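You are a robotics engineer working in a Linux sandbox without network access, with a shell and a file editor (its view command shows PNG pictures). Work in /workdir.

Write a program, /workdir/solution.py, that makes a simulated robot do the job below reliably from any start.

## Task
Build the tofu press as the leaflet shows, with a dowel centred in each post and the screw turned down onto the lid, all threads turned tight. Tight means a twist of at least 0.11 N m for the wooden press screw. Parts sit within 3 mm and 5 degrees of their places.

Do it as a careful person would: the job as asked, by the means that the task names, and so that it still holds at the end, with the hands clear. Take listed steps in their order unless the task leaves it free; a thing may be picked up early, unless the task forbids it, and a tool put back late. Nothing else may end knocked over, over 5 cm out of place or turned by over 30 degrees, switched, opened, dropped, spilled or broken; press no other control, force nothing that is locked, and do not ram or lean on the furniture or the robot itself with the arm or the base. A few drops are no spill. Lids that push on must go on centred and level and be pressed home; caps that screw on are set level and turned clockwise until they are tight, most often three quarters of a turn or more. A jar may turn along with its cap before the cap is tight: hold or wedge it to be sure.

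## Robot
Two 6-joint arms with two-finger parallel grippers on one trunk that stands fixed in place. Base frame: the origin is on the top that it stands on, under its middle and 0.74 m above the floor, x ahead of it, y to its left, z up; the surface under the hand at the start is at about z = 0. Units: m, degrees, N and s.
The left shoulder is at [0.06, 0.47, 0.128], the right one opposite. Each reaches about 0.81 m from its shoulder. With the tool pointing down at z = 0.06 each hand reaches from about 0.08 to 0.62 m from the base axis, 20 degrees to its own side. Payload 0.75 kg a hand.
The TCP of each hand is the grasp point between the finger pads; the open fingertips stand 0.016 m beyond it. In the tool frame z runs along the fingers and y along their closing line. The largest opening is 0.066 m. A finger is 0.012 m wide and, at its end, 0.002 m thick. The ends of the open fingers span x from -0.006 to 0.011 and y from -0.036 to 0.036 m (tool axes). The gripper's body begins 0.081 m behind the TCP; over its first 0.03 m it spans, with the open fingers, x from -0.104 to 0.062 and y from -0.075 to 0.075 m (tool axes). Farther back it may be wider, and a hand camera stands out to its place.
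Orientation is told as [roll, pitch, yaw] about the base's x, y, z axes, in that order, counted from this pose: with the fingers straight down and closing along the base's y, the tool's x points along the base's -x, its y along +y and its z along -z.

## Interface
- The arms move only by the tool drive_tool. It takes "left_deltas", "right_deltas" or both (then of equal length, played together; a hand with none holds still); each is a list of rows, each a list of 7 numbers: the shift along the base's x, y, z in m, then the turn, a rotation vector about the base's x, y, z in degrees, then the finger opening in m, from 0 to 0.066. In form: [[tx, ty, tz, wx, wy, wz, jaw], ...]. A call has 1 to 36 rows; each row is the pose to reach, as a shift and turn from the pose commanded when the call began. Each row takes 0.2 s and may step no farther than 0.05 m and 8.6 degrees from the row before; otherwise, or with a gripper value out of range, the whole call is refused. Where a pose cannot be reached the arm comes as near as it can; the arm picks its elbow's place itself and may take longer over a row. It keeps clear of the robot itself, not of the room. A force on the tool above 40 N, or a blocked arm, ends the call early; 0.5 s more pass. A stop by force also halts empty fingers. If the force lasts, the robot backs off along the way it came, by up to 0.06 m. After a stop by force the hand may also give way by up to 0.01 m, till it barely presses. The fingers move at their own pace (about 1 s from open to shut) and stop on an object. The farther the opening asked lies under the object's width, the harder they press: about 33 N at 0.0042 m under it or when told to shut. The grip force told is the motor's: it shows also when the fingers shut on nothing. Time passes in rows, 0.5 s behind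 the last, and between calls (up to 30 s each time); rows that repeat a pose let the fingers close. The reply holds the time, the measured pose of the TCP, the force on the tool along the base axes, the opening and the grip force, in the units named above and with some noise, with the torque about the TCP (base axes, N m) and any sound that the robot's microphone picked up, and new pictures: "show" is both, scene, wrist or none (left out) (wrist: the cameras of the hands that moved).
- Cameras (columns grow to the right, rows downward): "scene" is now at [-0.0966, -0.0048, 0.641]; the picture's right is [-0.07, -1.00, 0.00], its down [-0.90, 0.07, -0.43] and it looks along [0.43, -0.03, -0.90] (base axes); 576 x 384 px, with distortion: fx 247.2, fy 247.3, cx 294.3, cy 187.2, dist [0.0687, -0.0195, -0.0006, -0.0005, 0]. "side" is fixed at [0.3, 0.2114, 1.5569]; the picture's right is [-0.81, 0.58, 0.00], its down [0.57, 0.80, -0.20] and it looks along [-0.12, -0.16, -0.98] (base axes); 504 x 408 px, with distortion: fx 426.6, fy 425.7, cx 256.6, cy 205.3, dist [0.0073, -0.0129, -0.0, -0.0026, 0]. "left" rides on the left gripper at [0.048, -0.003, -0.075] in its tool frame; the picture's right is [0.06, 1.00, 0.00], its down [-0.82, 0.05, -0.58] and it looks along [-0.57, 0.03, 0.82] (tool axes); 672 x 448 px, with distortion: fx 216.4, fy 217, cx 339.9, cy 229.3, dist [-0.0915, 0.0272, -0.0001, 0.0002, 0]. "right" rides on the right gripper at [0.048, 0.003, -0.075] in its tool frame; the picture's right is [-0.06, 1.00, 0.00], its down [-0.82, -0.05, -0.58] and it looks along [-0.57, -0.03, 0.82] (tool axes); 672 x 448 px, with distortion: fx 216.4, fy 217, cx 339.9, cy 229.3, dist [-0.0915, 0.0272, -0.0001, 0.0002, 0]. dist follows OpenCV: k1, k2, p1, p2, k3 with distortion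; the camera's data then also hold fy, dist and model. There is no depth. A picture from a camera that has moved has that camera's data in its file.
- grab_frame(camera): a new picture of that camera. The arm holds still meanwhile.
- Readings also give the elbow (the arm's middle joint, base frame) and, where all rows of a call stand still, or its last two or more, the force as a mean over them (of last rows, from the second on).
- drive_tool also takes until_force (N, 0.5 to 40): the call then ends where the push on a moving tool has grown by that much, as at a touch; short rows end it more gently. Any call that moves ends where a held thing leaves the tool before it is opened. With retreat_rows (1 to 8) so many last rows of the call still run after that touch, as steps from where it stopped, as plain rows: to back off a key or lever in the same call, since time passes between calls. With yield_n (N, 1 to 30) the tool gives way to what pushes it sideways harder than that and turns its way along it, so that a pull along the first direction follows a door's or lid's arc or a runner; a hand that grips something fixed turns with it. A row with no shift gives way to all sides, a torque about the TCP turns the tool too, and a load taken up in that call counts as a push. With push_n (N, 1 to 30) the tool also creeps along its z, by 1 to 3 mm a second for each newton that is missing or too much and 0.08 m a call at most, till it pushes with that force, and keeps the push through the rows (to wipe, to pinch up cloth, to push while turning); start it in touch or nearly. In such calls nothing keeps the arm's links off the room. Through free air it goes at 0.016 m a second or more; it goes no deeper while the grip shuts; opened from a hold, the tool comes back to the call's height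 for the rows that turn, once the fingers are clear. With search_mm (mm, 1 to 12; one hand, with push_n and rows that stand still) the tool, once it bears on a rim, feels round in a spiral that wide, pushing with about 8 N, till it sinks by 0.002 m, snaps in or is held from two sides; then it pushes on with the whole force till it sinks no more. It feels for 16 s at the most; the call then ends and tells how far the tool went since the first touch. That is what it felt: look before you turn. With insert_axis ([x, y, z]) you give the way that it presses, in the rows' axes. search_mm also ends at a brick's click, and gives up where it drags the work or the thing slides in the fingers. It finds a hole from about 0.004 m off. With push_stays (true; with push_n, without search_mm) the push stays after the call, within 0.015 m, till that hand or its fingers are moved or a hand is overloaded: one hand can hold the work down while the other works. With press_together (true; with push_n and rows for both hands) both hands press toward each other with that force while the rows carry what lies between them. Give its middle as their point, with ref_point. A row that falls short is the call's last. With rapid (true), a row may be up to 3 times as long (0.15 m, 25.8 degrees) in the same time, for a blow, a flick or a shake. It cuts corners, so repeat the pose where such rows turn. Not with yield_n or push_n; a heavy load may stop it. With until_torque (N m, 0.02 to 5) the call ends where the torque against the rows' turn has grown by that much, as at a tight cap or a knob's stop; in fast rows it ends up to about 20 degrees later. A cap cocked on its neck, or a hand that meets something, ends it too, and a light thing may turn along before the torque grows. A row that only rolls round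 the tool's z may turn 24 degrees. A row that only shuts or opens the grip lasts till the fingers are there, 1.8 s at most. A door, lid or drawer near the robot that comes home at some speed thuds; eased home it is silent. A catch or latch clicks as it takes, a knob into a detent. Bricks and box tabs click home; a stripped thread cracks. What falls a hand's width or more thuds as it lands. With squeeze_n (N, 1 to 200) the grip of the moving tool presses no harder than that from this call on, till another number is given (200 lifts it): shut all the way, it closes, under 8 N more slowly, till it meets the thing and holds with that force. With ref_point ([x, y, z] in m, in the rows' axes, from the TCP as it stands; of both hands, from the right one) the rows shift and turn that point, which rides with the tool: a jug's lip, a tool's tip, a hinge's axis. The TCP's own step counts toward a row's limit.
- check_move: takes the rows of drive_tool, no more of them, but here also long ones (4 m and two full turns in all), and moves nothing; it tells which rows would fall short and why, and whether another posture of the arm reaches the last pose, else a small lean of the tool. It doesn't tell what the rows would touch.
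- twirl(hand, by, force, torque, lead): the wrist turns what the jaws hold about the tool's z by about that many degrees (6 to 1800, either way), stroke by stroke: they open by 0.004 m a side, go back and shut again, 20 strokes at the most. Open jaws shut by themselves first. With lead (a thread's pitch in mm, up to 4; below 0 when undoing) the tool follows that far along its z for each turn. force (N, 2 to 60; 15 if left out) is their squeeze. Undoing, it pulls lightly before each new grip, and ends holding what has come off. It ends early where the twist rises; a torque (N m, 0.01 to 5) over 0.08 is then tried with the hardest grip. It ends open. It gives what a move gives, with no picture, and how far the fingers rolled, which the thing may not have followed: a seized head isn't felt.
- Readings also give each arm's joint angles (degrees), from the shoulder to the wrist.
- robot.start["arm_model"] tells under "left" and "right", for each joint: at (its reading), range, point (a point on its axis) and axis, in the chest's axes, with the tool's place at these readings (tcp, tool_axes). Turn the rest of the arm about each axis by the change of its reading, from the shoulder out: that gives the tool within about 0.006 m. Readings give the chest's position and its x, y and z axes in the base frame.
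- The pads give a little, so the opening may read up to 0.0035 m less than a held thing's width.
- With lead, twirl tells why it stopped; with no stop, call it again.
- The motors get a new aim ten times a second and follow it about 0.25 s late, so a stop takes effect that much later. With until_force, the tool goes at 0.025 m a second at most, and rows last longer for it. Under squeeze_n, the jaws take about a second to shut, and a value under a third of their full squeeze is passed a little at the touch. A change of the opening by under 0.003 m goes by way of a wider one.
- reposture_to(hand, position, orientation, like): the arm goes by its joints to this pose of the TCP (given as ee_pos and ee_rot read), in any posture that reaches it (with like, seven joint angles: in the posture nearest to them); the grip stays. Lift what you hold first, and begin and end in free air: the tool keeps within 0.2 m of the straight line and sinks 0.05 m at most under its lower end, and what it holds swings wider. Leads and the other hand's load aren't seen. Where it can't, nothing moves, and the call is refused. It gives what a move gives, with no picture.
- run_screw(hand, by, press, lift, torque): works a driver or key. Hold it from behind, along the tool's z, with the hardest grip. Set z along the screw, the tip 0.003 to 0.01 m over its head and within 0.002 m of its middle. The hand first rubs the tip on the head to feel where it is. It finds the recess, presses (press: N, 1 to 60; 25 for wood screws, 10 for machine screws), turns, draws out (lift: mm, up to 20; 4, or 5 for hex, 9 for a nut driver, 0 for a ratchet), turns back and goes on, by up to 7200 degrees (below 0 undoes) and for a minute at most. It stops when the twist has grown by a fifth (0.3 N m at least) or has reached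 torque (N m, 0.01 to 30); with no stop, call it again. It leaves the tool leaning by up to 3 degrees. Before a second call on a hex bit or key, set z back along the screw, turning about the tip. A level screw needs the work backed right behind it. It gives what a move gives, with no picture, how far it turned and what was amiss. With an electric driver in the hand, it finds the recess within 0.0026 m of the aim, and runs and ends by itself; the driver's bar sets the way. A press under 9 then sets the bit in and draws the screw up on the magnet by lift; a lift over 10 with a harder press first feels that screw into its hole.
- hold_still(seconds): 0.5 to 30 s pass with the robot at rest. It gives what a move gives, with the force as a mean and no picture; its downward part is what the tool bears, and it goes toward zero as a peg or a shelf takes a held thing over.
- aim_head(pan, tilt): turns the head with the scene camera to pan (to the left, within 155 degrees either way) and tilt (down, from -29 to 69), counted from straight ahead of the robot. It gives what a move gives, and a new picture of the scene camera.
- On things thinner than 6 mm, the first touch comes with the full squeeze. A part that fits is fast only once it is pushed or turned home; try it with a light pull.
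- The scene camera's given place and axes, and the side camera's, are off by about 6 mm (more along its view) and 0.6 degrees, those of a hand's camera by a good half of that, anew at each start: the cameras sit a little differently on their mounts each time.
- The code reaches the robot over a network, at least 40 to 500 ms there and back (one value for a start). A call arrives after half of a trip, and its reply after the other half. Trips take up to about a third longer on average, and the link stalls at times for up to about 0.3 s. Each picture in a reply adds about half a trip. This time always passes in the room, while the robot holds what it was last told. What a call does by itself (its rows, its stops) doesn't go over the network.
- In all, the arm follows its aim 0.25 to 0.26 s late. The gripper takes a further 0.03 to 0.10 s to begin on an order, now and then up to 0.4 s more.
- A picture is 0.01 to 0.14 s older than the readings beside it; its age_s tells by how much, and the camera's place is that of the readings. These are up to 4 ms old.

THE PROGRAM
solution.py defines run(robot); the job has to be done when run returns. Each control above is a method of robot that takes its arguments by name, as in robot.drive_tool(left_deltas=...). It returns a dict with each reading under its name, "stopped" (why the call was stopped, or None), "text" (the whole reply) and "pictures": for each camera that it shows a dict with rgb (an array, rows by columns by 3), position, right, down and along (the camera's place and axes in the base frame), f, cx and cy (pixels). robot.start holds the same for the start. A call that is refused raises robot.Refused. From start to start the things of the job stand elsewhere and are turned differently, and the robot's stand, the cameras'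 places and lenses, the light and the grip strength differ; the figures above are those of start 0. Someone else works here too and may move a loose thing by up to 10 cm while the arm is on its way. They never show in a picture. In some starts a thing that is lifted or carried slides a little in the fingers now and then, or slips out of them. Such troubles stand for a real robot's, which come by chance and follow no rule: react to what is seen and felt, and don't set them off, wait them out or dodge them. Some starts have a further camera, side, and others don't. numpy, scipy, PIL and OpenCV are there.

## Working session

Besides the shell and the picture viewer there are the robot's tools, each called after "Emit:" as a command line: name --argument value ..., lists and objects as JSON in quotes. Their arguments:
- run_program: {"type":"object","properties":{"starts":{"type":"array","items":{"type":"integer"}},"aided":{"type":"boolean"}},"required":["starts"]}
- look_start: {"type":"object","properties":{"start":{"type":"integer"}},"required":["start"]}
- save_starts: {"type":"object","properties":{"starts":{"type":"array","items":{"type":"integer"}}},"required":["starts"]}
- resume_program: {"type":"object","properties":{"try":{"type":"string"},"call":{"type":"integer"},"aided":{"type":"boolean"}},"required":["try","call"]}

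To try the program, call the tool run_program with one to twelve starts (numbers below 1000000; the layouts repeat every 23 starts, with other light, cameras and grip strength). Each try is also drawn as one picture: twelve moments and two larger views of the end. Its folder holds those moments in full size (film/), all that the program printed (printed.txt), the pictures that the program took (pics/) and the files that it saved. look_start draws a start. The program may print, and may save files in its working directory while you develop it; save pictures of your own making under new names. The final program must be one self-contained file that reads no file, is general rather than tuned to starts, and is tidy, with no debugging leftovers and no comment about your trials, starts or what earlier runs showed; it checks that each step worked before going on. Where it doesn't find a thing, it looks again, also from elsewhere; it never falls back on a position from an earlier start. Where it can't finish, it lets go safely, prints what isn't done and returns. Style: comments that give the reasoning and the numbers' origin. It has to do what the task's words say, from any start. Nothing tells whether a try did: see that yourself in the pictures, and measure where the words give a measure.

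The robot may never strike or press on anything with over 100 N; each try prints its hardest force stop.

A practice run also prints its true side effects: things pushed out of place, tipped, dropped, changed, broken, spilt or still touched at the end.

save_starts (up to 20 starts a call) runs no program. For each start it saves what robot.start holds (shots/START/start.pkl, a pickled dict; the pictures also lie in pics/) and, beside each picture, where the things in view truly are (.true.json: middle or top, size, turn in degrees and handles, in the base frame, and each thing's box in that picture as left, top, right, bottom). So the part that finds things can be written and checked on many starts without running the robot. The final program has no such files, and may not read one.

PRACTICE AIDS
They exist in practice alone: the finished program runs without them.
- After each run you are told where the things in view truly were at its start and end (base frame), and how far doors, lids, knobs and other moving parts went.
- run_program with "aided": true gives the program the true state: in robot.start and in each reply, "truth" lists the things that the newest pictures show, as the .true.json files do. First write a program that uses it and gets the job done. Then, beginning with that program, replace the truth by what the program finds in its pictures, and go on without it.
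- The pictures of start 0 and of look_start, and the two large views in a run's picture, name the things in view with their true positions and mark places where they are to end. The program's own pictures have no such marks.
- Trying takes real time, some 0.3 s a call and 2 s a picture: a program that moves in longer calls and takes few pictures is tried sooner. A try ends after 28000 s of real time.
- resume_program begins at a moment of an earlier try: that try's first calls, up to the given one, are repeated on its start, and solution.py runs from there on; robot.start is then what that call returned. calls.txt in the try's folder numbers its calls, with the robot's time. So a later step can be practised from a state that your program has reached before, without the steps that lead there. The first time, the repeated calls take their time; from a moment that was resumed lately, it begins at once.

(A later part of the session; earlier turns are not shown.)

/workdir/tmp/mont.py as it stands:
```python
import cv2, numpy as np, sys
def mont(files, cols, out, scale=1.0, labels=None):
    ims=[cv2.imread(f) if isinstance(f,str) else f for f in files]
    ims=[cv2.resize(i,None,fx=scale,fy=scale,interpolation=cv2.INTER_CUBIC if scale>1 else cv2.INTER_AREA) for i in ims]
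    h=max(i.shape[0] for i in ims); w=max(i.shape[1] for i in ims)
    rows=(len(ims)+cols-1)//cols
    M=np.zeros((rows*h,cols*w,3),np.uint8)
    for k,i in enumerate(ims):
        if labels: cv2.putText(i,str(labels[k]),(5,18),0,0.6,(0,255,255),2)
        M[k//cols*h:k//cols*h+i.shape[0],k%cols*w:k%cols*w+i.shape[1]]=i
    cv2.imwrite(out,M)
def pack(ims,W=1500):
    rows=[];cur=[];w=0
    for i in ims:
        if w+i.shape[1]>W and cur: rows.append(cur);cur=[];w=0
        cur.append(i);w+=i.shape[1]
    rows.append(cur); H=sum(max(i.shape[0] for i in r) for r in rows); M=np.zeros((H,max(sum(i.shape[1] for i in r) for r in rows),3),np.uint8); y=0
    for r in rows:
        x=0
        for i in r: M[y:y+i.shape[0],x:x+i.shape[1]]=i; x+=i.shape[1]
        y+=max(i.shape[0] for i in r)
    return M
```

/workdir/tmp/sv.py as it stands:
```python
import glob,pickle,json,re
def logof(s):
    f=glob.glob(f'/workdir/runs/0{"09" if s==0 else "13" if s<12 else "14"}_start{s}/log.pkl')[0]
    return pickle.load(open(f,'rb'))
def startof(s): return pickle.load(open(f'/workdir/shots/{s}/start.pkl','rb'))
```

```bash
cd /workdir; for s in 13 10 20; do echo == $s; grep -v 'fit \|found\|home' runs/024_start$s/log.txt | sed -n '/carried/,/Traceback/p' | cut -c1-260; done
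```

```text
== 13
55 131s MARK carried
57 138s watch 13 0.81 [-60.56  48.94  61.77 -81.19  44.93  -5.72]
59 138s   off [-2.6 3.3 63.0 | -2.4 -0.5 -0.4] 0.0426
62 141s   off [2.1 -2.1 42.4 | -0.4 -0.5 0.2] 0.0426
69 147s   off [-0.9 1.7 32.7 | -1.9 -0.4 -0.2] 0.0426
72 154s in [ 203.7  -323.43  113.43] q6 -44 -44 0.0426 [-2.8, -0.9, 17.6] [-0.22, 0.1, -0.08] [([0.204, -0.329, 0.027], 95.0, 6), ([0.199, -0.326, 0.079], 95.0, 6)]
74 157s helix [ 205.91 -322.83  112.37] q6 17 18 0.0426 [-0.5, 1.0, 16.4] [-0.71, -0.07, 0.04] [([0.204, -0.328, 0.028], 95.0, 5), ([0.2, -0.326, 0.078], 34.0, 5)]
76 159s helix [ 205.26 -323.13  110.54] q6 80 80 0.0426 [0.5, -1.4, 16.3] [-0.37, 0.0, 0.05] [([0.204, -0.328, 0.028], 95.0, 6), ([0.2, -0.326, 0.076], -29.0, 6)]
78 162s helix [ 205.37 -323.35  109.16] q6 142 142 0.0426 [-2.9, -3.2, 11.0] [-0.12, -0.08, 0.04] [([0.204, -0.328, 0.028], 95.0, 6), ([0.2, -0.325, 0.075], -91.0, 6)]
83 174s back [ 205.04 -322.53  109.56] q6 -160 -160 0.0586 [0.2, -0.8, -0.2] [-0.07, 0.14, -0.06] [([0.203, -0.328, 0.027], 95.0, 8), ([0.197, -0.325, 0.074], -91.0, 8)]
85 176s shut [ 204.62 -322.22  109.55] q6 -160 -160 0.0419 [0.8, 1.6, 0.3] [-0.18, 0.21, -0.03] [([0.203, -0.33, 0.027], 95.0, 8), ([0.198, -0.327, 0.074], -90.0, 8)]
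88 179s helix [ 207.86 -323.8   108.57] q6 -98 -98 0.0421 [0.1, -3.3, 13.9] [0.33, 0.0, 0.03] [([0.205, -0.327, 0.027], 95.0, 7), ([0.2, -0.325, 0.073], -152.0, 7)]
90 182s helix [ 206.61 -323.    107.24] q6 -36 -36 0.0421 [-4.9, -6.7, 17.5] [-0.09, -0.08, 0.1] [([0.205, -0.324, 0.028], 94.0, 6), ([0.202, -0.322, 0.072], 147.0, 6)]
92 184s helix [ 206.25 -321.1   105.95] q6 26 26 0.0421 [-2.6, -2.2, 11.8] [-0.53, 0.09, 0.01] [([0.206, -0.324, 0.028], 94.0, 4), ([0.204, -0.322, 0.071], 85.0, 4)]
94 187s helix [ 205.49 -320.4   103.63] q6 89 88 0.0419 [1.2, 3.1, 6.9] [-0.08, 0.12, 0.0] [([0.206, -0.328, 0.028], 94.0, 5), ([0.203, -0.326, 0.07], 23.0, 5)]
96 189s helix [ 206.47 -322.08  102.04] q6 150 150 0.0419 [0.4, 2.7, 3.2] [0.06, -0.28, 0.11] [([0.203, -0.331, 0.027], 96.0, 5), ([0.2, -0.329, 0.068], -39.0, 5)]
102 202s back [ 206.26 -321.86  102.44] q6 -160 -160 0.0577 [1.6, 1.7, -2.2] [0.09, -0.07, -0.02] [([0.202, -0.332, 0.027], 96.0, 7), ([0.198, -0.329, 0.067], -39.0, 7)]
104 204s shut [ 206.17 -321.97  102.43] q6 -160 -160 0.0415 [4.7, 5.1, 1.6] [-0.19, 0.27, 0.01] [([0.201, -0.33, 0.027], 96.0, 6), ([0.197, -0.328, 0.067], -39.0, 6)]
107 207s helix [ 208.76 -321.83  101.42] q6 -98 -98 0.0415 [-0.9, -1.4, 15.8] [-0.49, 0.07, 0.05] [([0.203, -0.324, 0.027], 94.0, 7), ([0.199, -0.322, 0.066], -101.0, 6)]
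109 210s helix [ 206.98 -320.82  100.01] q6 -36 -36 0.0415 [-1.6, -1.0, 13.5] [0.05, -0.13, 0.07] [([0.205, -0.32, 0.027], 93.0, 5), ([0.202, -0.318, 0.065], -163.0, 5)]
111 212s helix [ 206.4  -318.5    99.05] q6 26 26 0.0415 [0.1, 3.3, 11.4] [-0.42, 0.23, 0.0] [([0.206, -0.32, 0.028], 94.0, 3), ([0.205, -0.319, 0.064], 134.0, 3)]
113 215s helix [ 205.66 -318.74   95.5 ] q6 88 88 0.0415 [-2.8, 1.9, 6.9] [-0.19, 0.18, -0.02] [([0.207, -0.325, 0.027], 94.0, 5), ([0.204, -0.324, 0.062], 71.0, 5)]
115 217s helix [ 206.87 -319.23   94.82] q6 150 150 0.0415 [-0.1, 3.2, 6.2] [-0.38, 0.01, 0.04] [([0.203, -0.328, 0.028], 96.0, 5), ([0.201, -0.326, 0.061], 9.0, 4)]
115 217s Traceback (most recent call last):
== 10
55 144s MARK carried
57 152s watch 21 0.77 [ -70.38   28.91   97.32 -136.91   25.45   62.03]
59 152s   off [-1.0 1.0 62.3 | -1.5 -0.3 0.4] 0.0424
62 155s   off [3.1 -0.5 42.3 | -0.4 0.3 0.3] 0.0424
67 160s   off [-0.9 -0.1 32.5 | -0.6 -0.1 0.2] 0.0424
70 169s in [ 202.86 -280.78  120.3 ] q6 -72 -72 0.0424 [0.2, -0.3, 12.1] [-0.19, 0.09, -0.06] [([0.207, -0.28, 0.033], -90.0, 0), ([0.207, -0.28, 0.085], -91.0, 0)]
74 173s back [ 202.67 -280.77  120.6 ] q6 -100 -100 0.0585 [-2.2, -0.2, -1.5] [0.12, -0.06, -0.03] [([0.207, -0.28, 0.033], -90.0, 0), ([0.207, -0.28, 0.085], -91.0, 0)]
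76 175s shut [ 202.57 -280.98  120.7 ] q6 -100 -100 0.0426 [0.6, 0.2, 0.3] [-0.05, 0.24, -0.04] [([0.207, -0.28, 0.033], -90.0, 0), ([0.207, -0.28, 0.085], -91.0, 0)]
77 230s TWIRL None 0]]
fingers rolled: 450.0
strokes: 4
78 230s twirl [ 205.67 -279.12  110.36] q6 92 -100 0.0659 [0.7, 3.1, 4.1] [-0.17, 0.26, -0.01] [([0.209, -0.278, 0.033], -103.0, 0), ([0.209, -0.278, 0.075], -178.0, 0)]
79 303s TWIRL None 0]]
fingers rolled: 338.0
strokes: 4
80 303s twirl [ 209.14 -279.55  102.69] q6 149 -100 0.0661 [2.1, 2.9, 2.1] [-0.12, 0.17, -0.04] [([0.211, -0.275, 0.033], -106.0, 0), ([0.211, -0.275, 0.067], -153.0, 0)]
80 303s Traceback (most recent call last):
== 20
55 134s MARK carried
58 147s watch 6 0.83 [-76.05  35.46  89.24 145.75  16.7  102.13]
60 147s   off [-2.7 1.9 62.8 | -0.3 0.7 -2.1] 0.0421
63 150s   off [1.3 -1.3 42.4 | 0.2 -0.7 -0.1] 0.0421
67 154s   off [-0.8 -0.3 32.5 | 0.2 -0.2 0.5] 0.0421
71 167s in [ 279.08 -307.27  109.85] q6 -55 -55 0.0421 [0.4, -0.1, 13.1] [-0.15, 0.44, -0.04] [([0.283, -0.312, 0.025], 96.0, 4), ([0.282, -0.308, 0.076], 150.0, 4)]
75 174s back [ 278.89 -307.46  110.24] q6 -160 -160 0.0584 [-2.4, -0.3, 0.2] [-0.01, -0.05, 0.0] [([0.282, -0.313, 0.025], 96.0, 4), ([0.282, -0.309, 0.076], 150.0, 4)]
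77 175s shut [ 279.28 -307.76  110.24] q6 -160 -160 0.0421 [2.3, 3.5, 0.6] [-0.32, 0.04, -0.01] [([0.282, -0.312, 0.025], 96.0, 4), ([0.282, -0.308, 0.076], 150.0, 4)]
78 178s None time_s: 178.0
 01, 0.0001, 1.0]]
79 178s push [ 281.44 -308.32  107.17] q6 -10 -160 0.0421 [-4.1, -3.7, 7.4] [0.12, -0.31, 0.06] [([0.283, -0.312, 0.025], 88.0, 4), ([0.284, -0.309, 0.073], 1.0, 4)]
81 182s None time_s: 181.6
 01, 0.0001, 1.0]]
82 182s push [ 281.7  -307.67  103.28] q6 139 -10 0.042 [-4.3, -2.2, 8.7] [0.15, -0.33, 0.11] [([0.283, -0.312, 0.025], 88.0, 4), ([0.283, -0.309, 0.07], -148.0, 4)]
88 195s back [ 282.11 -307.36  103.98] q6 -160 -160 0.0581 [-2.2, -1.0, -0.1] [-0.13, -0.03, 0.05] [([0.284, -0.312, 0.025], 88.0, 4), ([0.284, -0.309, 0.07], -148.0, 4)]
90 196s shut [ 282.21 -307.26  103.98] q6 -160 -160 0.0419 [1.2, 0.0, 0.8] [-0.08, 0.31, -0.04] [([0.284, -0.312, 0.025], 88.0, 4), ([0.284, -0.308, 0.07], -148.0, 4)]
91 199s None time_s: 199.4
 01, 0.0001, 1.0]]
92 199s push [ 281.96 -307.31   99.86] q6 -11 -160 0.0416 [-4.8, -3.4, 6.1] [0.04, -0.02, 0.11] [([0.284, -0.311, 0.025], 88.0, 4), ([0.284, -0.308, 0.066], 64.0, 4)]
94 204s None time_s: 204.2
 01, 0.0001, 1.0]]
95 204s push [ 281.22 -306.06   94.66] q6 139 -11 0.0419 [-0.8, 0.2, 11.5] [-0.04, -0.05, 0.08] [([0.283, -0.31, 0.025], 87.0, 4), ([0.283, -0.308, 0.063], -84.0, 4)]
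96 205s Traceback (most recent call last):
```

```bash
cd /workdir
cat tmp/ed.py; cat dev/p5_see.py; sed -n 1,400p dev/p3_fit.py
```

```text
def sub(f,a,b,n=1):
    f='/workdir/dev/'+[x for x in __import__('os').listdir('/workdir/dev') if x.startswith(f) and x.endswith('.py')][0]
    s=open(f).read(); assert s.count(a)>=1,(f,a); open(f,'w').write(s.replace(a,b) if n==0 else s.replace(a,b,n))


# ---------------------------------------------------------------- the hands' cameras

class HandView(View):
    """A picture from a hand, with the joint angles and the opening at which it was taken."""

    def __init__(self, arm, picture):
        super().__init__(picture)
        # Fits of the base from all sides show the lens to differ from its data sheet by this many pixels.
        self.centre += (-0.4, -2.0)
        self.focal -= (1.7, 1.2)
        self.arm, self.q, self.width = arm, arm.q.copy(), arm.width
        self.place()

    def place(self):
        self.T = self.arm.tool_at(self.q) @ self.arm.mount
        mask = np.zeros(self.hidden.shape, np.uint8)
        for k, hull in itertools.product((-1, 1), FINGER_HULLS):
            corners = (np.array(hull) * 1e-3 + [0, self.width / 2, 0]) * [1, k, 1]
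            a, b = np.triu_indices(len(corners), 1)
            points = (corners[a] + np.linspace(0, 1, 12)[:, None, None] * (corners[b] - corners[a])).reshape(-1, 3)
            pixels = self.project(apply(self.T @ inv(self.arm.mount), points))[0]
            cv2.fillConvexPoly(mask, cv2.convexHull(np.clip(pixels, -3000, 3000).astype(np.int32)), 1)
        mask[-8:] = 1
        self.hidden = cv2.dilate(mask, np.ones((7, 7))) > 0


class Link:
    """Ties a hand's camera to where its arm's model puts it. What the model leaves out is about 1 mm and 0.2 degrees."""

    def __init__(self, view, slack=1.0):
        self.body, self.weight = view, np.diag(1 / (slack * spread(1.2, 0.22)) ** 2)

    def miss(self):
        view, arm = self.body, self.body.arm
        joints = arm.true_joints(view.q) + np.vstack([np.zeros(6), 1e-5 * np.eye(6)])
        poses = forward(arm.shoulder, joints)[0] @ arm.mount
        slope = np.array([gap(T, poses[0]) for T in poses[1:]]).T / 1e-5
        return gap(view.T, poses[0]), [(view, np.eye(6)), (arm.offsets, -slope), (arm.sag, -slope * moments(view.q))]


def find_mount(arm, views):
    """Where the camera sits on its hand, from the fingers' edges in its pictures. Returns how well they fit."""
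    bare = []
    for view in views:
        bare.append(copy.copy(view))
        bare[-1].T, bare[-1].hidden = np.eye(4), np.zeros_like(view.hidden)
    shape, told, best = fingers_shape(views[0].width), inv(arm.mount), (0, None)
    # The mount is told to within about 3 mm, which is some 10 px at the fingers, so the fit starts from all sides.
    for shift in sorted(itertools.product((0, -0.004, 0.004), repeat=3), key=norm):
        fingers = Body(shifted(told, shift), shape)
        fit = Fit(bare, [fingers], [Tie(fingers, None, told, spread(3, 0.3))], reaches=(24, 12, 6, 3, 2))
        best = max(best, (fit.support(fingers)[0], fingers.T), key=lambda pair: pair[0])
        if best[0] > 0.94:
            break
    if best[0] > 0.6:
        arm.mount = inv(best[1])
    return best[0]


def chroma(rgb):
    """Two numbers for the hue that don't depend on the brightness: log(red / green) and log(green / blue)."""
    logs = np.log(cv2.GaussianBlur(rgb.astype(np.float32), (0, 0), 0.8) + 4)
    return logs[..., :2] - logs[..., 1:], logs.max(2)


def table_colour(views):
    """The bare table's hue: blue boards lie to one side of it and wood to the other, so it is the median."""
    spots = np.mgrid[0.1:0.46:0.01, -0.5:0.5:0.01, 0:1].reshape(3, -1).T
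    hues = []
    for view in views:
        pixels, seen = view.project(spots)
        hue, light = (view.at(layer, pixels) for layer in chroma(view.rgb))
        seen &= ~view.at(view.hidden, pixels)
        hues.append(hue[seen & (light > np.percentile(light[seen], 90) - 0.7)] if seen.any() else hue[:0])
    return np.median(np.vstack(hues), axis=0)


def base_in_view(view, shape):
    """The base's pose as this one camera sees it before its arm is calibrated, or None."""
    cell, grid = 0.005, np.mgrid[-0.1:0.7:0.005, -0.4:0.4:0.005, 0.04:0.041].reshape(3, -1).T
    pixels, seen = view.project(grid)
    seen &= ~view.at(view.hidden, pixels)
    hue = view.at(chroma(view.rgb)[0], pixels) - view.arm.white
    wood = (np.where((hue[:, 0] > 0.08) & (hue.sum(1) > 0.2), 1, -1) * seen).reshape(160, 160).astype(np.float32)
    u, v = np.mgrid[-35:36, -35:36] * cell
    guesses = []
    for yaw in np.arange(0, 180, 6) * DEG:
        c, s = math.cos(yaw), math.sin(yaw)
        beyond = np.maximum(np.abs(c * u + s * v) - 0.13, np.abs(c * v - s * u) - 0.085)
        score = cv2.filter2D(wood, -1, ((beyond < 0) * 2.0 - (beyond < 0.025)).astype(np.float32),
                             borderType=cv2.BORDER_CONSTANT)
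        guesses.append((score.max(), pose(grid[score.argmax()] - 0.02 * Z, yaw * Z)))
    for _, guess in sorted(guesses, key=lambda pair: -pair[0])[:3]:
        for reaches in ((16, 8, 4, 2), (8, 4, 2)):
            base = Body(guess, shape)
            support, count = Fit([view], [base], [Tie(base, None, guess, spread(20, 4))], reaches=reaches).support(base)
            if support > 0.78 and count > 150:
                return base.T
    return None


def resting(body, height):
    """The belief that a part stands upright with its middle at this height."""
    return Tie(body, None, pose([*body.T[:2, 3], height], yaw_of(body.T) * Z), spread((30, 30, 0.3), (0.05, 0.05, 10)))


def calibrate(arms, views, base):
    """Finds the base, and each arm's joint offsets and sag, which make all cameras agree on its place.

    Returns the pictures that show the base well; with fewer than two from an arm, that arm is not calibrated.
    """
    sights = []
    for arm in arms:
        tries = ((base_in_view(view, base.shape), view) for view in views if view.arm is arm)
        sights += itertools.islice((sight for sight in tries if sight[0] is not None), 4)
    if not sights:
        return []
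    middle = np.median([T[:3, 3] for T, _ in sights], axis=0)
    base.T = pose([*middle[:2], 0.02], yaw_of(sights[0][0]) * Z)
    good = []
    for T, view in sights:
        T = T @ pose(rot=Z * math.pi * (T[:3, 0] @ base.T[:3, 0] < 0))
        # No camera is more than 8 degrees from its reading; more would be a wrong fit.
        if norm(gap(T, base.T)[3:]) < 14 * DEG and norm(gap(T, base.T)[:3]) < 0.08:
            view.T = base.T @ inv(T) @ view.T
            good.append(view)
    settings = [numbers for arm in arms for numbers in (arm.offsets, arm.sag)]
    Fit(good, [base], settings + [Link(view) for view in good] + [resting(base, 0.02)], reaches=(3, 2))
    for view in views:
        view.place()
    fit = Fit(views, [base], settings + [Link(view) for view in views] + [resting(base, 0.02)], reaches=(6, 3, 2))
    return [view for view in views if fit.support(base, view)[0] > 0.7 and fit.support(base, view)[1] > 100]


# ---------------------------------------------------------------- fitting shapes to pictures

class Body:
    """Something with a pose that a fit may change: a part, a pair of fingers or a camera."""

    def __init__(self, T, shape=None):
        self.T, self.shape = T, shape

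    def nudge(self, change):
        self.T = nudged(self.T, change)


class View(Body):
    """A picture with its camera; the pose's axes are the picture's right, its down and its line of sight."""

    def __init__(self, picture):
        axes = np.array([picture["right"], picture["down"], picture["along"]], float).T
        super().__init__(pose(picture["position"], Rotation.from_matrix(axes).as_matrix()))
        self.rgb = np.ascontiguousarray(picture["rgb"][..., :3])
        self.focal = np.array([picture["f"], picture.get("fy", picture["f"])], float)
        self.centre = np.array([picture["cx"], picture["cy"]], float)
        self.dist = np.asarray(picture.get("dist", np.zeros(5)), float)
        self.size = np.array(self.rgb.shape[1::-1])
        self.hidden, self.screens = np.zeros(self.rgb.shape[:2], bool), []

    def project(self, points, slopes=False):
        """Pixels of points in the room and whether they are in the picture; also d(pixel)/d(point) if asked."""
        local = (points - self.T[:3, 3]) @ self.T[:3, :3]
        depth = np.maximum(local[..., 2], 1e-3)
        x, y = local[..., 0] / depth, local[..., 1] / depth
        k1, k2, p1, p2, k3 = self.dist
        # The lens polynomial folds back far outside the picture, so it is held constant there.
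        r2 = np.minimum(x * x + y * y, 4.0 if k2 > 0 else 2.2)
        gain = 1 + r2 * (k1 + r2 * (k2 + r2 * k3))
        pixels = np.stack([x * gain + 2 * p1 * x * y + p2 * (r2 + 2 * x * x),
                           y * gain + 2 * p2 * x * y + p1 * (r2 + 2 * y * y)], -1) * self.focal + self.centre
        inside = (local[..., 2] > 0.015) & (pixels > 3).all(-1) & (pixels < self.size - 4).all(-1)
        if not slopes:
            return pixels, inside
        rise = 2 * (k1 + 2 * k2 * r2)
        a, b, c = gain + rise * x * x, rise * x * y, gain + rise * y * y
        slope = np.stack([np.stack([a, b, -a * x - b * y], -1), np.stack([b, c, -b * x - c * y], -1)], -2)
        return pixels, inside, slope * self.focal[:, None] / depth[..., None, None] @ self.T[:3, :3].T

    def rays(self, pixels):
        matrix = np.array([[self.focal[0], 0, self.centre[0]], [0, self.focal[1], self.centre[1]], [0, 0, 1]])
        flat = cv2.undistortPoints(np.asarray(pixels, float).reshape(-1, 1, 2), matrix, self.dist)[:, 0]
        return np.c_[flat, np.ones(len(flat))] @ self.T[:3, :3].T

    def at(self, layer, pixels):
        """A per-pixel layer read at the nearest pixels."""
        u, v = (np.clip(pixels[..., k] + 0.5, 0, self.size[k] - 1).astype(int) for k in (0, 1))
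        return layer[v, u]

    def sees(self, points, owner, bodies, margin=0.0012):
        """Which of the owner's points are in the picture with no other solid before them."""
        pixels, seen = self.project(points)
        seen &= ~self.at(self.hidden, pixels)
        for body in [*bodies, *self.screens]:
            index = np.flatnonzero(seen)
            if len(index):
                seen[index] = ~blocked(self.T[:3, 3], points[index], body, -0.0004 if body is owner else margin)
        return seen


def blocked(eye, points, body, margin):
    """Which lines from the eye to the points pass through the body's boxes, grown by the margin."""
    start = (apply(inv(body.T), eye) - body.shape.centres).astype(np.float32)
    way = ((points - eye) @ body.T[:3, :3]).astype(np.float32)
    half = (body.shape.halves + margin).astype(np.float32)
    enter, leave = 0.0, 1.0
    for k in range(3):
        rate = 1 / (way[:, k, None] + 1e-9)
        t1, t2 = (-half[:, k] - start[:, k]) * rate, (half[:, k] - start[:, k]) * rate
        enter, leave = np.maximum(enter, np.minimum(t1, t2)), np.minimum(leave, np.maximum(t1, t2))
    return (enter < leave).any(1)


class Edges:
    """A body's edge points that one view should show, with the steps in colour found across each of them."""

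    def __init__(self, view, body, bodies, reach):
        self.view, self.body = view, body
        shape, R = body.shape, body.T[:3, :3]
        sight = apply(inv(body.T), view.T[:3, 3]) - shape.points
        sight /= np.linalg.norm(sight, axis=1, keepdims=True)
        a, b = (sight * shape.normal_a).sum(1), (sight * shape.normal_b).sum(1)
        rim = a * b < 0
        index = np.flatnonzero(np.where(shape.smooth, rim, np.maximum(a, b) > 0.03))
        index = index[view.sees(apply(body.T, shape.points[index]), body, bodies)]
        pixels, _, slope = view.project(apply(body.T, shape.points[index]), True)
        along = (slope @ (shape.tangents[index] @ R.T)[..., None])[..., 0]
        length = np.linalg.norm(along, axis=1)
        along /= length[:, None] + 1e-9
        self.index, self.pixels, self.rim = index, pixels, rim[index]
        self.normals = along[:, ::-1] * [1, -1]
        # Points closer than 3 px share their pixels and count for less.
        self.share = np.minimum(length * shape.SPACING * 1e-3 / 3, 1)
        if len(index) == 0:
            self.offsets = self.strength = np.zeros((0, 1))
            return
        steps = np.arange(-reach - 2, reach + 3)
        grid = (pixels[:, None] + steps[:, None] * self.normals[:, None]).astype(np.float32)
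        profile = sum(cv2.remap(view.rgb, grid + (k * along[:, None]).astype(np.float32), None, cv2.INTER_LINEAR,
                                borderMode=cv2.BORDER_REPLICATE).astype(np.float32) for k in (-1.5, -0.5, 0.5, 1.5)) / 4
        step = (profile[:, 2:] - profile[:, :-2]) / 2
        grey = step.mean(2)
        # Grain and shade change mostly the brightness, so a change of hue weighs more.
        size = np.sqrt(grey ** 2 + 2 * ((step - grey[..., None]) ** 2).sum(2))
        left, mid, right = size[:, :-2], size[:, 1:-1], size[:, 2:]
        peak = (mid > left) & (mid >= right) & ~view.at(view.hidden, grid[:, 2:-2])
        self.offsets = steps[2:-2] + np.clip((left - right) / (2 * (left - 2 * mid + right) - 1e-6), -0.5, 0.5)
        # A step of 5 % of the brightness per pixel is a sure edge; grain and noise stay under half of that.
        contrast = mid / (profile[:, 2:-2].mean(2) + 30) / 0.05
        self.strength = peak * contrast ** 3 / (1 + contrast ** 3)

    def match(self, blur):
        """Each point's distance in pixels to the steps near it, its weight, and the distance's slope in the room."""
        points = apply(self.body.T, self.body.shape.points[self.index])
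        pixels, _, slope = self.view.project(points, True)
        apart = self.offsets - ((pixels - self.pixels) * self.normals).sum(1)[:, None]
        odds = self.strength * np.exp(-0.5 * (apart / blur) ** 2)
        total = odds.sum(1)
        return ((odds * apart).sum(1) / (total + 1e-9), self.share * total / (total + 0.15),
                (self.normals[:, None] @ slope)[:, 0], points)

    def information(self, origin):
        """How much these points would tell of a twist about the origin, were they all found to within a pixel."""
        _, _, slope, points = self.match(1)
        slope = np.c_[slope, np.cross(points - origin, slope)]
        return slope.T @ (self.share[:, None] * slope)

    def support(self, blur=0.9):
        """The share of the points that lie on an edge, and how many points there are."""
        count = self.share.sum()
        return (self.match(blur)[1].sum() * 1.15 / count if count else 0.0), count


class Tie:
    """A belief that a body has the pose T in another's frame (None: the room), with deviations along that frame."""

    def __init__(self, body, parent, T, deviations):
        self.body, self.parent, self.T = body, parent, T
        self.weight = np.diag(1 / deviations ** 2) if np.ndim(deviations) == 1 else np.linalg.inv(deviations)

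    def miss(self):
        frame = np.eye(4) if self.parent is None else self.parent.T
        own = np.kron(np.eye(2), frame[:3, :3].T)
        other = -own
        other[:3, 3:] = frame[:3, :3].T @ skew(self.body.T[:3, 3] - frame[:3, 3])
        return gap(inv(frame) @ self.body.T, self.T), [(self.body, own), (self.parent, other)]


class Fit:
    """Moves the tied bodies and cameras until the bodies' edges lie on the pictures' edges (Gauss-Newton).

    The search across each edge narrows from round to round; `others` only hide things.
    """

    def __init__(self, views, bodies, ties, others=(), reaches=(8, 4, 2)):
        self.ties, self.free = ties, list(dict.fromkeys(tie.body for tie in ties))
        self.slot = {body: slice(6 * k, 6 * k + 6) for k, body in enumerate(self.free)}
        solids = list(bodies) + list(others)
        for reach in reaches:
            self.edges = [Edges(view, body, solids, reach) for view in views for body in bodies
                          if view in self.slot or body in self.slot]
            self.edges = [edges for edges in self.edges if len(edges.index)]
            for blur in reach * np.array([0.6, 0.45, 0.35, 0.35]):
                self.step(max(blur, 0.8))

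    def step(self, blur):
        size = 6 * len(self.free)
        normal, pull = np.zeros((size, size)), np.zeros(size)

        def add(terms, weigh, wanted):
            terms = [(self.slot[body], slope) for body, slope in terms if body in self.slot]
            for rows, slope in terms:
                weighted = weigh(slope).T
                pull[rows] += weighted @ wanted
                for columns, other in terms:
                    normal[rows, columns] += weighted @ other

        for edges in self.edges:
            apart, weight, slope, points = edges.match(blur)
            # Neighbouring points err alike, hence a deviation well above a single step's.
            weight = weight[:, None] / (0.6 + 0.5 * blur) ** 2
            add([(body, sign * np.c_[slope, np.cross(points - body.T[:3, 3], slope)])
                 for body, sign in ((edges.body, 1), (edges.view, -1))], lambda s: weight * s, apart)
        for tie in self.ties:
            miss, terms = tie.miss()
            add(terms, lambda s: tie.weight @ s, -miss)
        self.covariance = np.linalg.inv(normal)
        change = self.covariance @ pull
        for body in self.free:
            body.nudge(change[self.slot[body]])

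    def support(self, body=None, view=None):
        pairs = [edges.support() for edges in self.edges if body in (None, edges.body) and view in (None, edges.view)]
        count = sum(n for _, n in pairs)
        return sum(share * n for share, n in pairs) / max(count, 1e-9), count

    def weakest(self, body):
        """The support for the body's place along the direction in which it has the least: a part slid along
        its length keeps its long edges on the picture's, but not its ends."""
        found, wanted = 1e-3 * np.eye(3), 1e-3 * np.eye(3)
        for edges in self.edges:
            if body in (None, edges.body):
                _, weight, slope, _ = edges.match(0.9)
                slope /= np.linalg.norm(slope, axis=1, keepdims=True)
                found += 1.15 * slope.T @ (weight[:, None] * slope)
                wanted += slope.T @ (edges.share[:, None] * slope)
        return float(np.linalg.eigvals(np.linalg.solve(wanted, found)).real.min())

    def quality(self, body=None):
        """From 0 to 1: how well a body's edges lie on the pictures', marked down where only few are in sight."""
        support, count = self.support(body)
        return (support + self.weakest(body)) / 2 * count / (count + 10) if count else 0.0

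    def doubt(self, body, parent=None):
        """The covariance of a body's pose in another's frame."""
        slope = np.zeros((6, len(self.covariance)))
        for each, part in Tie(body, parent, np.eye(4), np.ones(6)).miss()[1]:
            if each in self.slot:
                slope[:, self.slot[each]] = part
        return slope @ self.covariance @ slope.T
```

```bash
cd /workdir && cat dev/p6_find.py; cat tmp/st.py
```

```text
# ---------------------------------------------------------------- finding things

# Where each material lies in the plane of hues, counted from the table's: shade and blur draw it out to a line.
HUES = {PALE: [(0.09, 0.07), (0.24, 0.35)], YELLOW: [(0.07, 0.17), (0.2, 0.52)],
        RED: [(0.12, -0.16), (0.35, 0.03), (0.5, 0.2)], BROWN: [(0.05, -0.11), (0.25, 0.06), (0.32, 0.35)],
        BLUE: [(-0.26, -0.29), (-0.14, -0.2)], TABLE: [(-0.005, -0.02), (0.03, 0.08)],
        PAPER: [(-0.025, -0.08), (-0.04, -0.14)]}


def hue_table():
    hues = np.mgrid[-1:1:0.01, -1:1:0.01].transpose(1, 2, 0) + 0.005
    lines = [np.vstack([np.linspace(a, b, 20) for a, b in zip(line, line[1:])]) for line in HUES.values()]
    # The materials differ less in the first number than in the second.
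    distances = [cKDTree(line * (1.6, 1)).query(hues * (1.6, 1))[0] for line in lines]
    return np.array(list(HUES), np.uint8)[np.argmin(distances, 0)]


MATERIALS = hue_table()


def materials(view):
    """Each pixel's material. What is dark and not wood is the robot or deep shade, and tells nothing."""
    if not hasattr(view, "materials"):
        hue, light = chroma(view.rgb)
        index = np.clip((hue - view.arm.white + 1) * 100, 0, 199).astype(int)
        view.materials = MATERIALS[index[..., 0], index[..., 1]]
        dark = light < np.percentile(light[~view.hidden], 90) - 1.0
        view.materials[view.hidden | dark & (view.materials > BLUE)] = UNKNOWN
    return view.materials


def behind_sheet(leaflet, eye, points):
    """Which points the leaflet's sheet hides from the eye."""
    to_sheet = inv(leaflet.T @ pose(0.0065 * Z, -60 * DEG * Y))
    eye, points = apply(to_sheet, eye), apply(to_sheet, points)
    meet = eye + (points - eye) * (eye[2] / (eye[2] - points[:, 2:] + 1e-9))
    return (eye[2] * points[:, 2] < 0) & (np.abs(meet[:, 0] - 0.145) < 0.156) & (np.abs(meet[:, 1]) < 0.215)


def votes(views, points, give_up=np.inf, leaflet=None):
    """For each point, how much of the evidence is for each material; near cameras count for more.

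    A point with more than `give_up` of evidence against wood isn't looked at any further.
    """
    tally = np.zeros((len(points), UNKNOWN + 1), np.float32)
    index = np.arange(len(points))
    for view in views:
        pixels, seen = view.project(points[index])
        if leaflet:
            seen &= ~behind_sheet(leaflet, view.T[:3, 3], points[index])
        weight = np.minimum(1, 0.35 ** 2 / ((points[index[seen]] - view.T[:3, 3]) ** 2).sum(1)) ** 1.5
        tally[index[seen], view.at(materials(view), pixels[seen])] += weight
        index = index[tally[index, BLUE:UNKNOWN].sum(1) < give_up]
    return tally[:, :UNKNOWN]


def best_rectangle(evidence, grid, halves, yaws, rim=0.02):
    """Where on a map a rectangle has the most evidence inside it and the least on a rim around it."""
    cell = grid[1, 0, 0] - grid[0, 0, 0]
    reach = math.ceil((math.hypot(*halves) + rim) / cell)
    u, v = np.mgrid[-reach:reach + 1, -reach:reach + 1] * cell

    def match(yaw):
        c, s = math.cos(yaw), math.sin(yaw)
        beyond = np.maximum(np.abs(c * u + s * v) - halves[0], np.abs(c * v - s * u) - halves[1])
        kernel = (2 * np.clip(0.5 - beyond / cell, 0, 1) - (beyond < rim)).astype(np.float32)
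        score = cv2.filter2D(evidence.astype(np.float32), -1, kernel, borderType=cv2.BORDER_CONSTANT) / np.abs(kernel).sum()
        return score.max(), yaw, score.argmax()

    rough = max(map(match, yaws))[1]
    score, yaw, index = max(map(match, rough + np.arange(-4, 5) * DEG))
    return score, pose(grid.reshape(-1, 3)[index], yaw * Z)


def table_grid(x, y, z, cell):
    return np.mgrid[x[0]:x[1]:cell, y[0]:y[1]:cell, z:z + 1e-6][..., 0].transpose(1, 2, 0)


def find_boards(views):
    """The two blue boards (300 x 260 mm, top at 10 mm), as poses of their middles."""
    grid = table_grid((0, 0.7), (-0.66, 0.66), 0.01, 0.004)
    tally = votes(views, grid.reshape(-1, 3))
    evidence = ((tally[:, BLUE] - tally[:, TABLE]) / (tally[:, BLUE] + tally[:, TABLE] + 0.3)).reshape(grid.shape[:2])
    boards = []
    for _ in range(2):
        score, T = best_rectangle(evidence, grid, (0.15, 0.13), np.arange(0, 180, 8) * DEG)
        if score > 0.4:
            boards.append(T)
            evidence[(np.abs(apply(inv(T), grid)[..., :2]) < (0.16, 0.14)).all(-1)] = -1
    return boards


def find_leaflet(views):
    """The leaflet, or None where it isn't seen."""
    grid = table_grid((0.3, 0.8), (-0.5, 0.5), 0, 0.004)
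    tally = votes(views, grid.reshape(-1, 3))
    # Shaded paper can have the table's hue, but bare table never has a fifth of its votes for paper.
    paper, total = tally[:, PAPER], tally[:, BLUE:].sum(1)
    evidence = np.clip((paper - 0.15 * total) / (0.15 * total + 0.05), -1, 1).reshape(grid.shape[:2])
    # Whatever lies behind the leaflet looks like paper too, so only a 100 mm strip along its front is matched.
    evidence[np.cumsum(evidence > 0.3, axis=0) * 0.004 > 0.1] = 0
    score, T = best_rectangle(evidence, grid, (0.05, 0.21), np.arange(-40, 41, 8) * DEG)
    if score < 0.25:
        return None
    fits = []
    for aside in (0, -0.015, 0.015, -0.03, 0.03):
        sheet = Body(T @ pose([-0.05, aside, 0]), leaflet_shape())
        fit = Fit(views, [sheet], [Tie(sheet, None, sheet.T, spread((15, 15, 1), (0.1, 0.1, 2)))], reaches=(12, 6, 3))
        fits.append((fit.weakest(sheet), sheet))
    return max(fits, key=lambda pair: pair[0])[1]


def depth_in(shape, points):
    """How far points in a part's frame lie outside its boxes; below zero they are inside."""
    beyond = np.abs(points[..., None, :] - shape.centres) - shape.halves
    return np.linalg.norm(np.maximum(beyond, 0), axis=-1) + np.minimum(beyond.max(-1), 0)


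class Hull:
    """The space that looks like wood from every camera, by colour: roughly the parts, and a bit more."""

    CELL = 0.005

    def __init__(self, views, low, high, taken, leaflet):
        self.low = np.array(low)
        layers = []
        for z in np.arange(low[2], high[2], self.CELL):
            grid = table_grid((low[0], high[0]), (low[1], high[1]), z, self.CELL)
            tally = votes(views, grid.reshape(-1, 3), 1.2, leaflet)
            total = tally.sum(1, keepdims=True)
            wood = tally[:, :BLUE].sum(1, keepdims=True) / (total + 0.08)
            layer = np.clip((wood - 0.55) / 0.3, 0, 1) * np.minimum(tally[:, :BLUE] / (0.5 * total + 1e-6), 1)
            layers.append(layer.reshape(*grid.shape[:2], BLUE))
        self.field, self.views = np.stack(layers, 2), views
        self.cells = tuple(np.argwhere(self.field.max(-1) > 0).T)
        self.points, self.wood = self.low + np.transpose(self.cells) * self.CELL, self.field[self.cells]
        self.fresh = np.array([view.sees(self.points, None, ()) for view in views])
        self.seen = self.fresh.sum(0)
        for body in taken:
            self.clear(body)

    def clear(self, body):
        """Takes away a known body, and most of the space that looks like wood only because the body is behind it."""
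        self.wood[depth_in(body.shape, apply(inv(body.T), self.points)).min(-1) < 0.005] = 0
        for view, fresh in zip(self.views, self.fresh):
            index, eye = np.flatnonzero(fresh & self.wood.any(1)), view.T[:3, 3]
            fresh[index] = ~blocked(eye, eye + 3 * (self.points[index] - eye), body, 0.003)
        self.field[self.cells] = self.wood * np.clip(self.fresh.sum(0) / (0.35 * self.seen + 1e-6), 0.1, 1)[:, None]

    def guesses(self, shape, count):
        """Poses that put the part's inside on its own colours and its surroundings on none, best first."""
        chance = np.random.default_rng(0)
        size = shape.size
        cloud = chance.uniform(-size - 0.012, size + 0.012, (20000, 3))
        depth = depth_in(shape, cloud)
        inner = np.flatnonzero(depth.min(1) < 0)[:70]
        outer = np.flatnonzero((depth.min(1) > 0.006) & (depth.min(1) < 0.012))[:90]
        points, colours = cloud[np.r_[inner, outer]], shape.colours[depth[np.r_[inner, outer]].argmin(1)]
        weights = np.r_[np.full(len(inner), 1 / len(inner)), np.full(len(outer), -0.6 / len(outer))].astype(np.float32)
        soft = ndimage.gaussian_filter(self.field, (0.5, 0.5, 0.5, 0))
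        strides = np.array(soft.strides[:3]) // soft.itemsize

        def score(places, rots):
            """Several places on the grid with one turn, or as many places as turns."""
            cells = (places - self.low) / self.CELL
            whole = np.rint(cells).astype(int)
            rest = (cells - whole)[..., None, :] if rots.ndim == 3 else 0
            steps = np.rint(points @ np.swapaxes(rots, -1, -2) / self.CELL + rest).astype(int) @ strides + colours
            reach = (np.abs(rots[..., 2, :]) * size).sum(-1)
            sunk = np.minimum(places[..., 2] - reach + 0.004, 0)
            return soft.take((whole @ strides)[..., None] + steps, mode="clip") @ weights + 20 * sunk

        index = np.argwhere(ndimage.maximum_filter(self.field[..., np.unique(shape.colours)].max(-1), 2) > 0.5)
        places = self.low + self.CELL * index[(index % 2 == 0).all(1)]
        if not len(places):
            return []
        seeds = []
        for tip in shape.stances:
            rots = [turn(yaw * Z) @ turn(tip) for yaw in np.arange(0, 180, 12) * DEG]
            scores = np.array([score(places, rot) for rot in rots])
            for _ in range(count):
                r, p = np.unravel_index(scores.argmax(), scores.shape)
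                seeds.append(pose(places[p], rots[r]))
                scores[:, np.linalg.norm(places - places[p], axis=1) < 0.04] = -1
        found = []
        for T in seeds:
            for scale in (1.5, 1.2, 1, 0.7, 0.7, 0.5, 0.3):
                twists = chance.normal(size=(150, 6)) * spread(5, 6) * scale
                scores = score(T[:3, 3] + twists[:, :3], Rotation.from_rotvec(twists[:, 3:]).as_matrix() @ T[:3, :3])
                T = nudged(T, twists[np.argsort(-scores)[:12]].mean(0))
            found.append((scores.max(), T))
        # Upright is by far the likeliest stance, so its guesses are always kept.
        rest = sorted(found[count:], key=lambda pair: -pair[0])[:2 * count]
        return [T for value, T in found[:count] + rest if value > 0.1]


def colour_share(views, body, others):
    """From 0 to 1: how much of a grid of points inside the part shows in its colours; 85 % counts as all."""
    shape, grid = body.shape, np.mgrid[-0.7:0.8:0.7, -0.7:0.8:0.7, -0.7:0.8:0.7].reshape(3, -1).T
    points = apply(body.T, (shape.centres[:, None] + shape.halves[:, None] * grid).reshape(-1, 3))
    shown = np.concatenate([view.at(materials(view), view.project(points[view.sees(points, None, others)])[0]) for view in views])
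    return min(1, np.isin(shown, shape.colours).sum() / ((shown != UNKNOWN).sum() + 1) / 0.85)


def best_views(views, place, count):
    """The nearest pictures that show a place."""
    clear = [view for view in views if view.sees(place[None], None, ())[0]]
    return sorted(clear, key=lambda view: norm(view.T[:3, 3] - place))[:count]


class Sighting:
    """A part fitted from a guess: its pose, how well edges and colours agree (0 to 1), and how much edge it explains."""

    def __init__(self, views, shape, guess, others, deviations=spread(10, 8), reaches=(8, 4, 2)):
        body = Body(guess, shape)
        near = [other for other in others if norm(other.T[:3, 3] - guess[:3, 3]) < 0.3]
        fit = Fit(views, [body], [Tie(body, None, guess, deviations)], near, reaches)
        count = fit.support(body)[1]
        self.T, self.views = body.T, views
        self.quality = fit.quality(body) * colour_share(views, body, near) if count else 0.0
        if apply(body.T, shape.points)[:, 2].min() < -0.006:
            self.quality = 0
        # A part upside down shows much the same edges, but is far less likely.
        count *= 1 + 0.3 * (body.T[2, 2] > 0.9)
        self.merit = (self.quality - 0.45) * count if self.quality > 0.45 else self.quality - 0.45


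def improve(best, shape, others):
    """Tries a fit's look-alikes: the part turned over, slid along its length or rolled about it."""
    chance, length = np.random.default_rng(0), np.eye(3)[shape.size.argmax()]
    turns = [math.pi * X, math.pi * Y] + [math.pi / 2 * Z] * int(shape.size[2] > 0.6 * shape.size.max())
    for _ in range(5):
        # A turned part keeps its bulk in place, which isn't the middle of its box.
        starts = [best.T @ pose(shape.bulk, rot) @ pose(-shape.bulk) for rot in turns]
        if best.quality < 0.75:
            starts += [best.T @ pose(k * 0.012 * length) for k in (-2, -1, 1, 2)]
            starts += [best.T @ pose(rot=k * 25 * DEG * length) for k in (-1, 1)]
            starts += [nudged(best.T, chance.normal(size=6) * spread(6, 8)) for _ in range(3)]
        rival = max((Sighting(best.views, shape, T, others) for T in starts), key=lambda sighting: sighting.merit)
        if rival.merit < best.merit + 0.05 * abs(best.merit):
            break
        best = rival
    return best


def best_sighting(views, shape, guesses, others):
    """The best fit that the guesses lead to, or None."""
    first = [Sighting(best_views(views, T[:3, 3], 6), shape, T, others) for T in guesses]
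    found = []
    for sighting in sorted(first, key=lambda sighting: -sighting.quality)[:6]:
        found.append(improve(sighting, shape, others))
        if found[-1].quality > 0.62:
            break
    return max(found, key=lambda sighting: sighting.quality, default=None)
import sys; sys.path.insert(0,'/workdir/tmp')
from mont import *
from sv import *
exec(compile(open('/workdir/solution.py').read(),'solution.py','exec'))
def log(*a): print(*a)
_show=show
def loadall(f):
    out=[]
    with open(f,'rb') as h:
        while True:
            try: out.append(pickle.load(h))
            except EOFError: return out
_P={}
def picsof(run):
    if run not in _P:
        c=f'/workdir/runs/{run}/sums.pkl'
        if not os.path.exists(c): pickle.dump({int(cv2.imread(f)[::7,::7].sum()):f for f in glob.glob(f'/workdir/runs/{run}/pics/*.png')},open(c,'wb'))
        _P[run]=pickle.load(open(c,'rb')),{r[0]:r for r in loadall(f'/workdir/runs/{run}/replies.pkl')}
    return _P[run]
class Replay:
    r=None;t=0
    def __init__(s,run,n): s.run,s.n=run,n
    def grab_frame(s,camera):
        s.n+=1; S,R=picsof(s.run); o=dict(R[s.n][3]); o['pictures']={c:{**p,'rgb':cv2.imread(S[p['rgb']])[...,::-1]} for c,p in o['pictures'].items()}; return o
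def state(run,n,m=''):
    global PX
    PX=Replay(run,n); return restore(f'/workdir/runs/{run}/st/{m}{n}.pkl')
def replay(run,n):
    J,name,a=state(run,n,'m'); os.chdir('/workdir/tmp'); return J,a,getattr(J,name)(*a)
```

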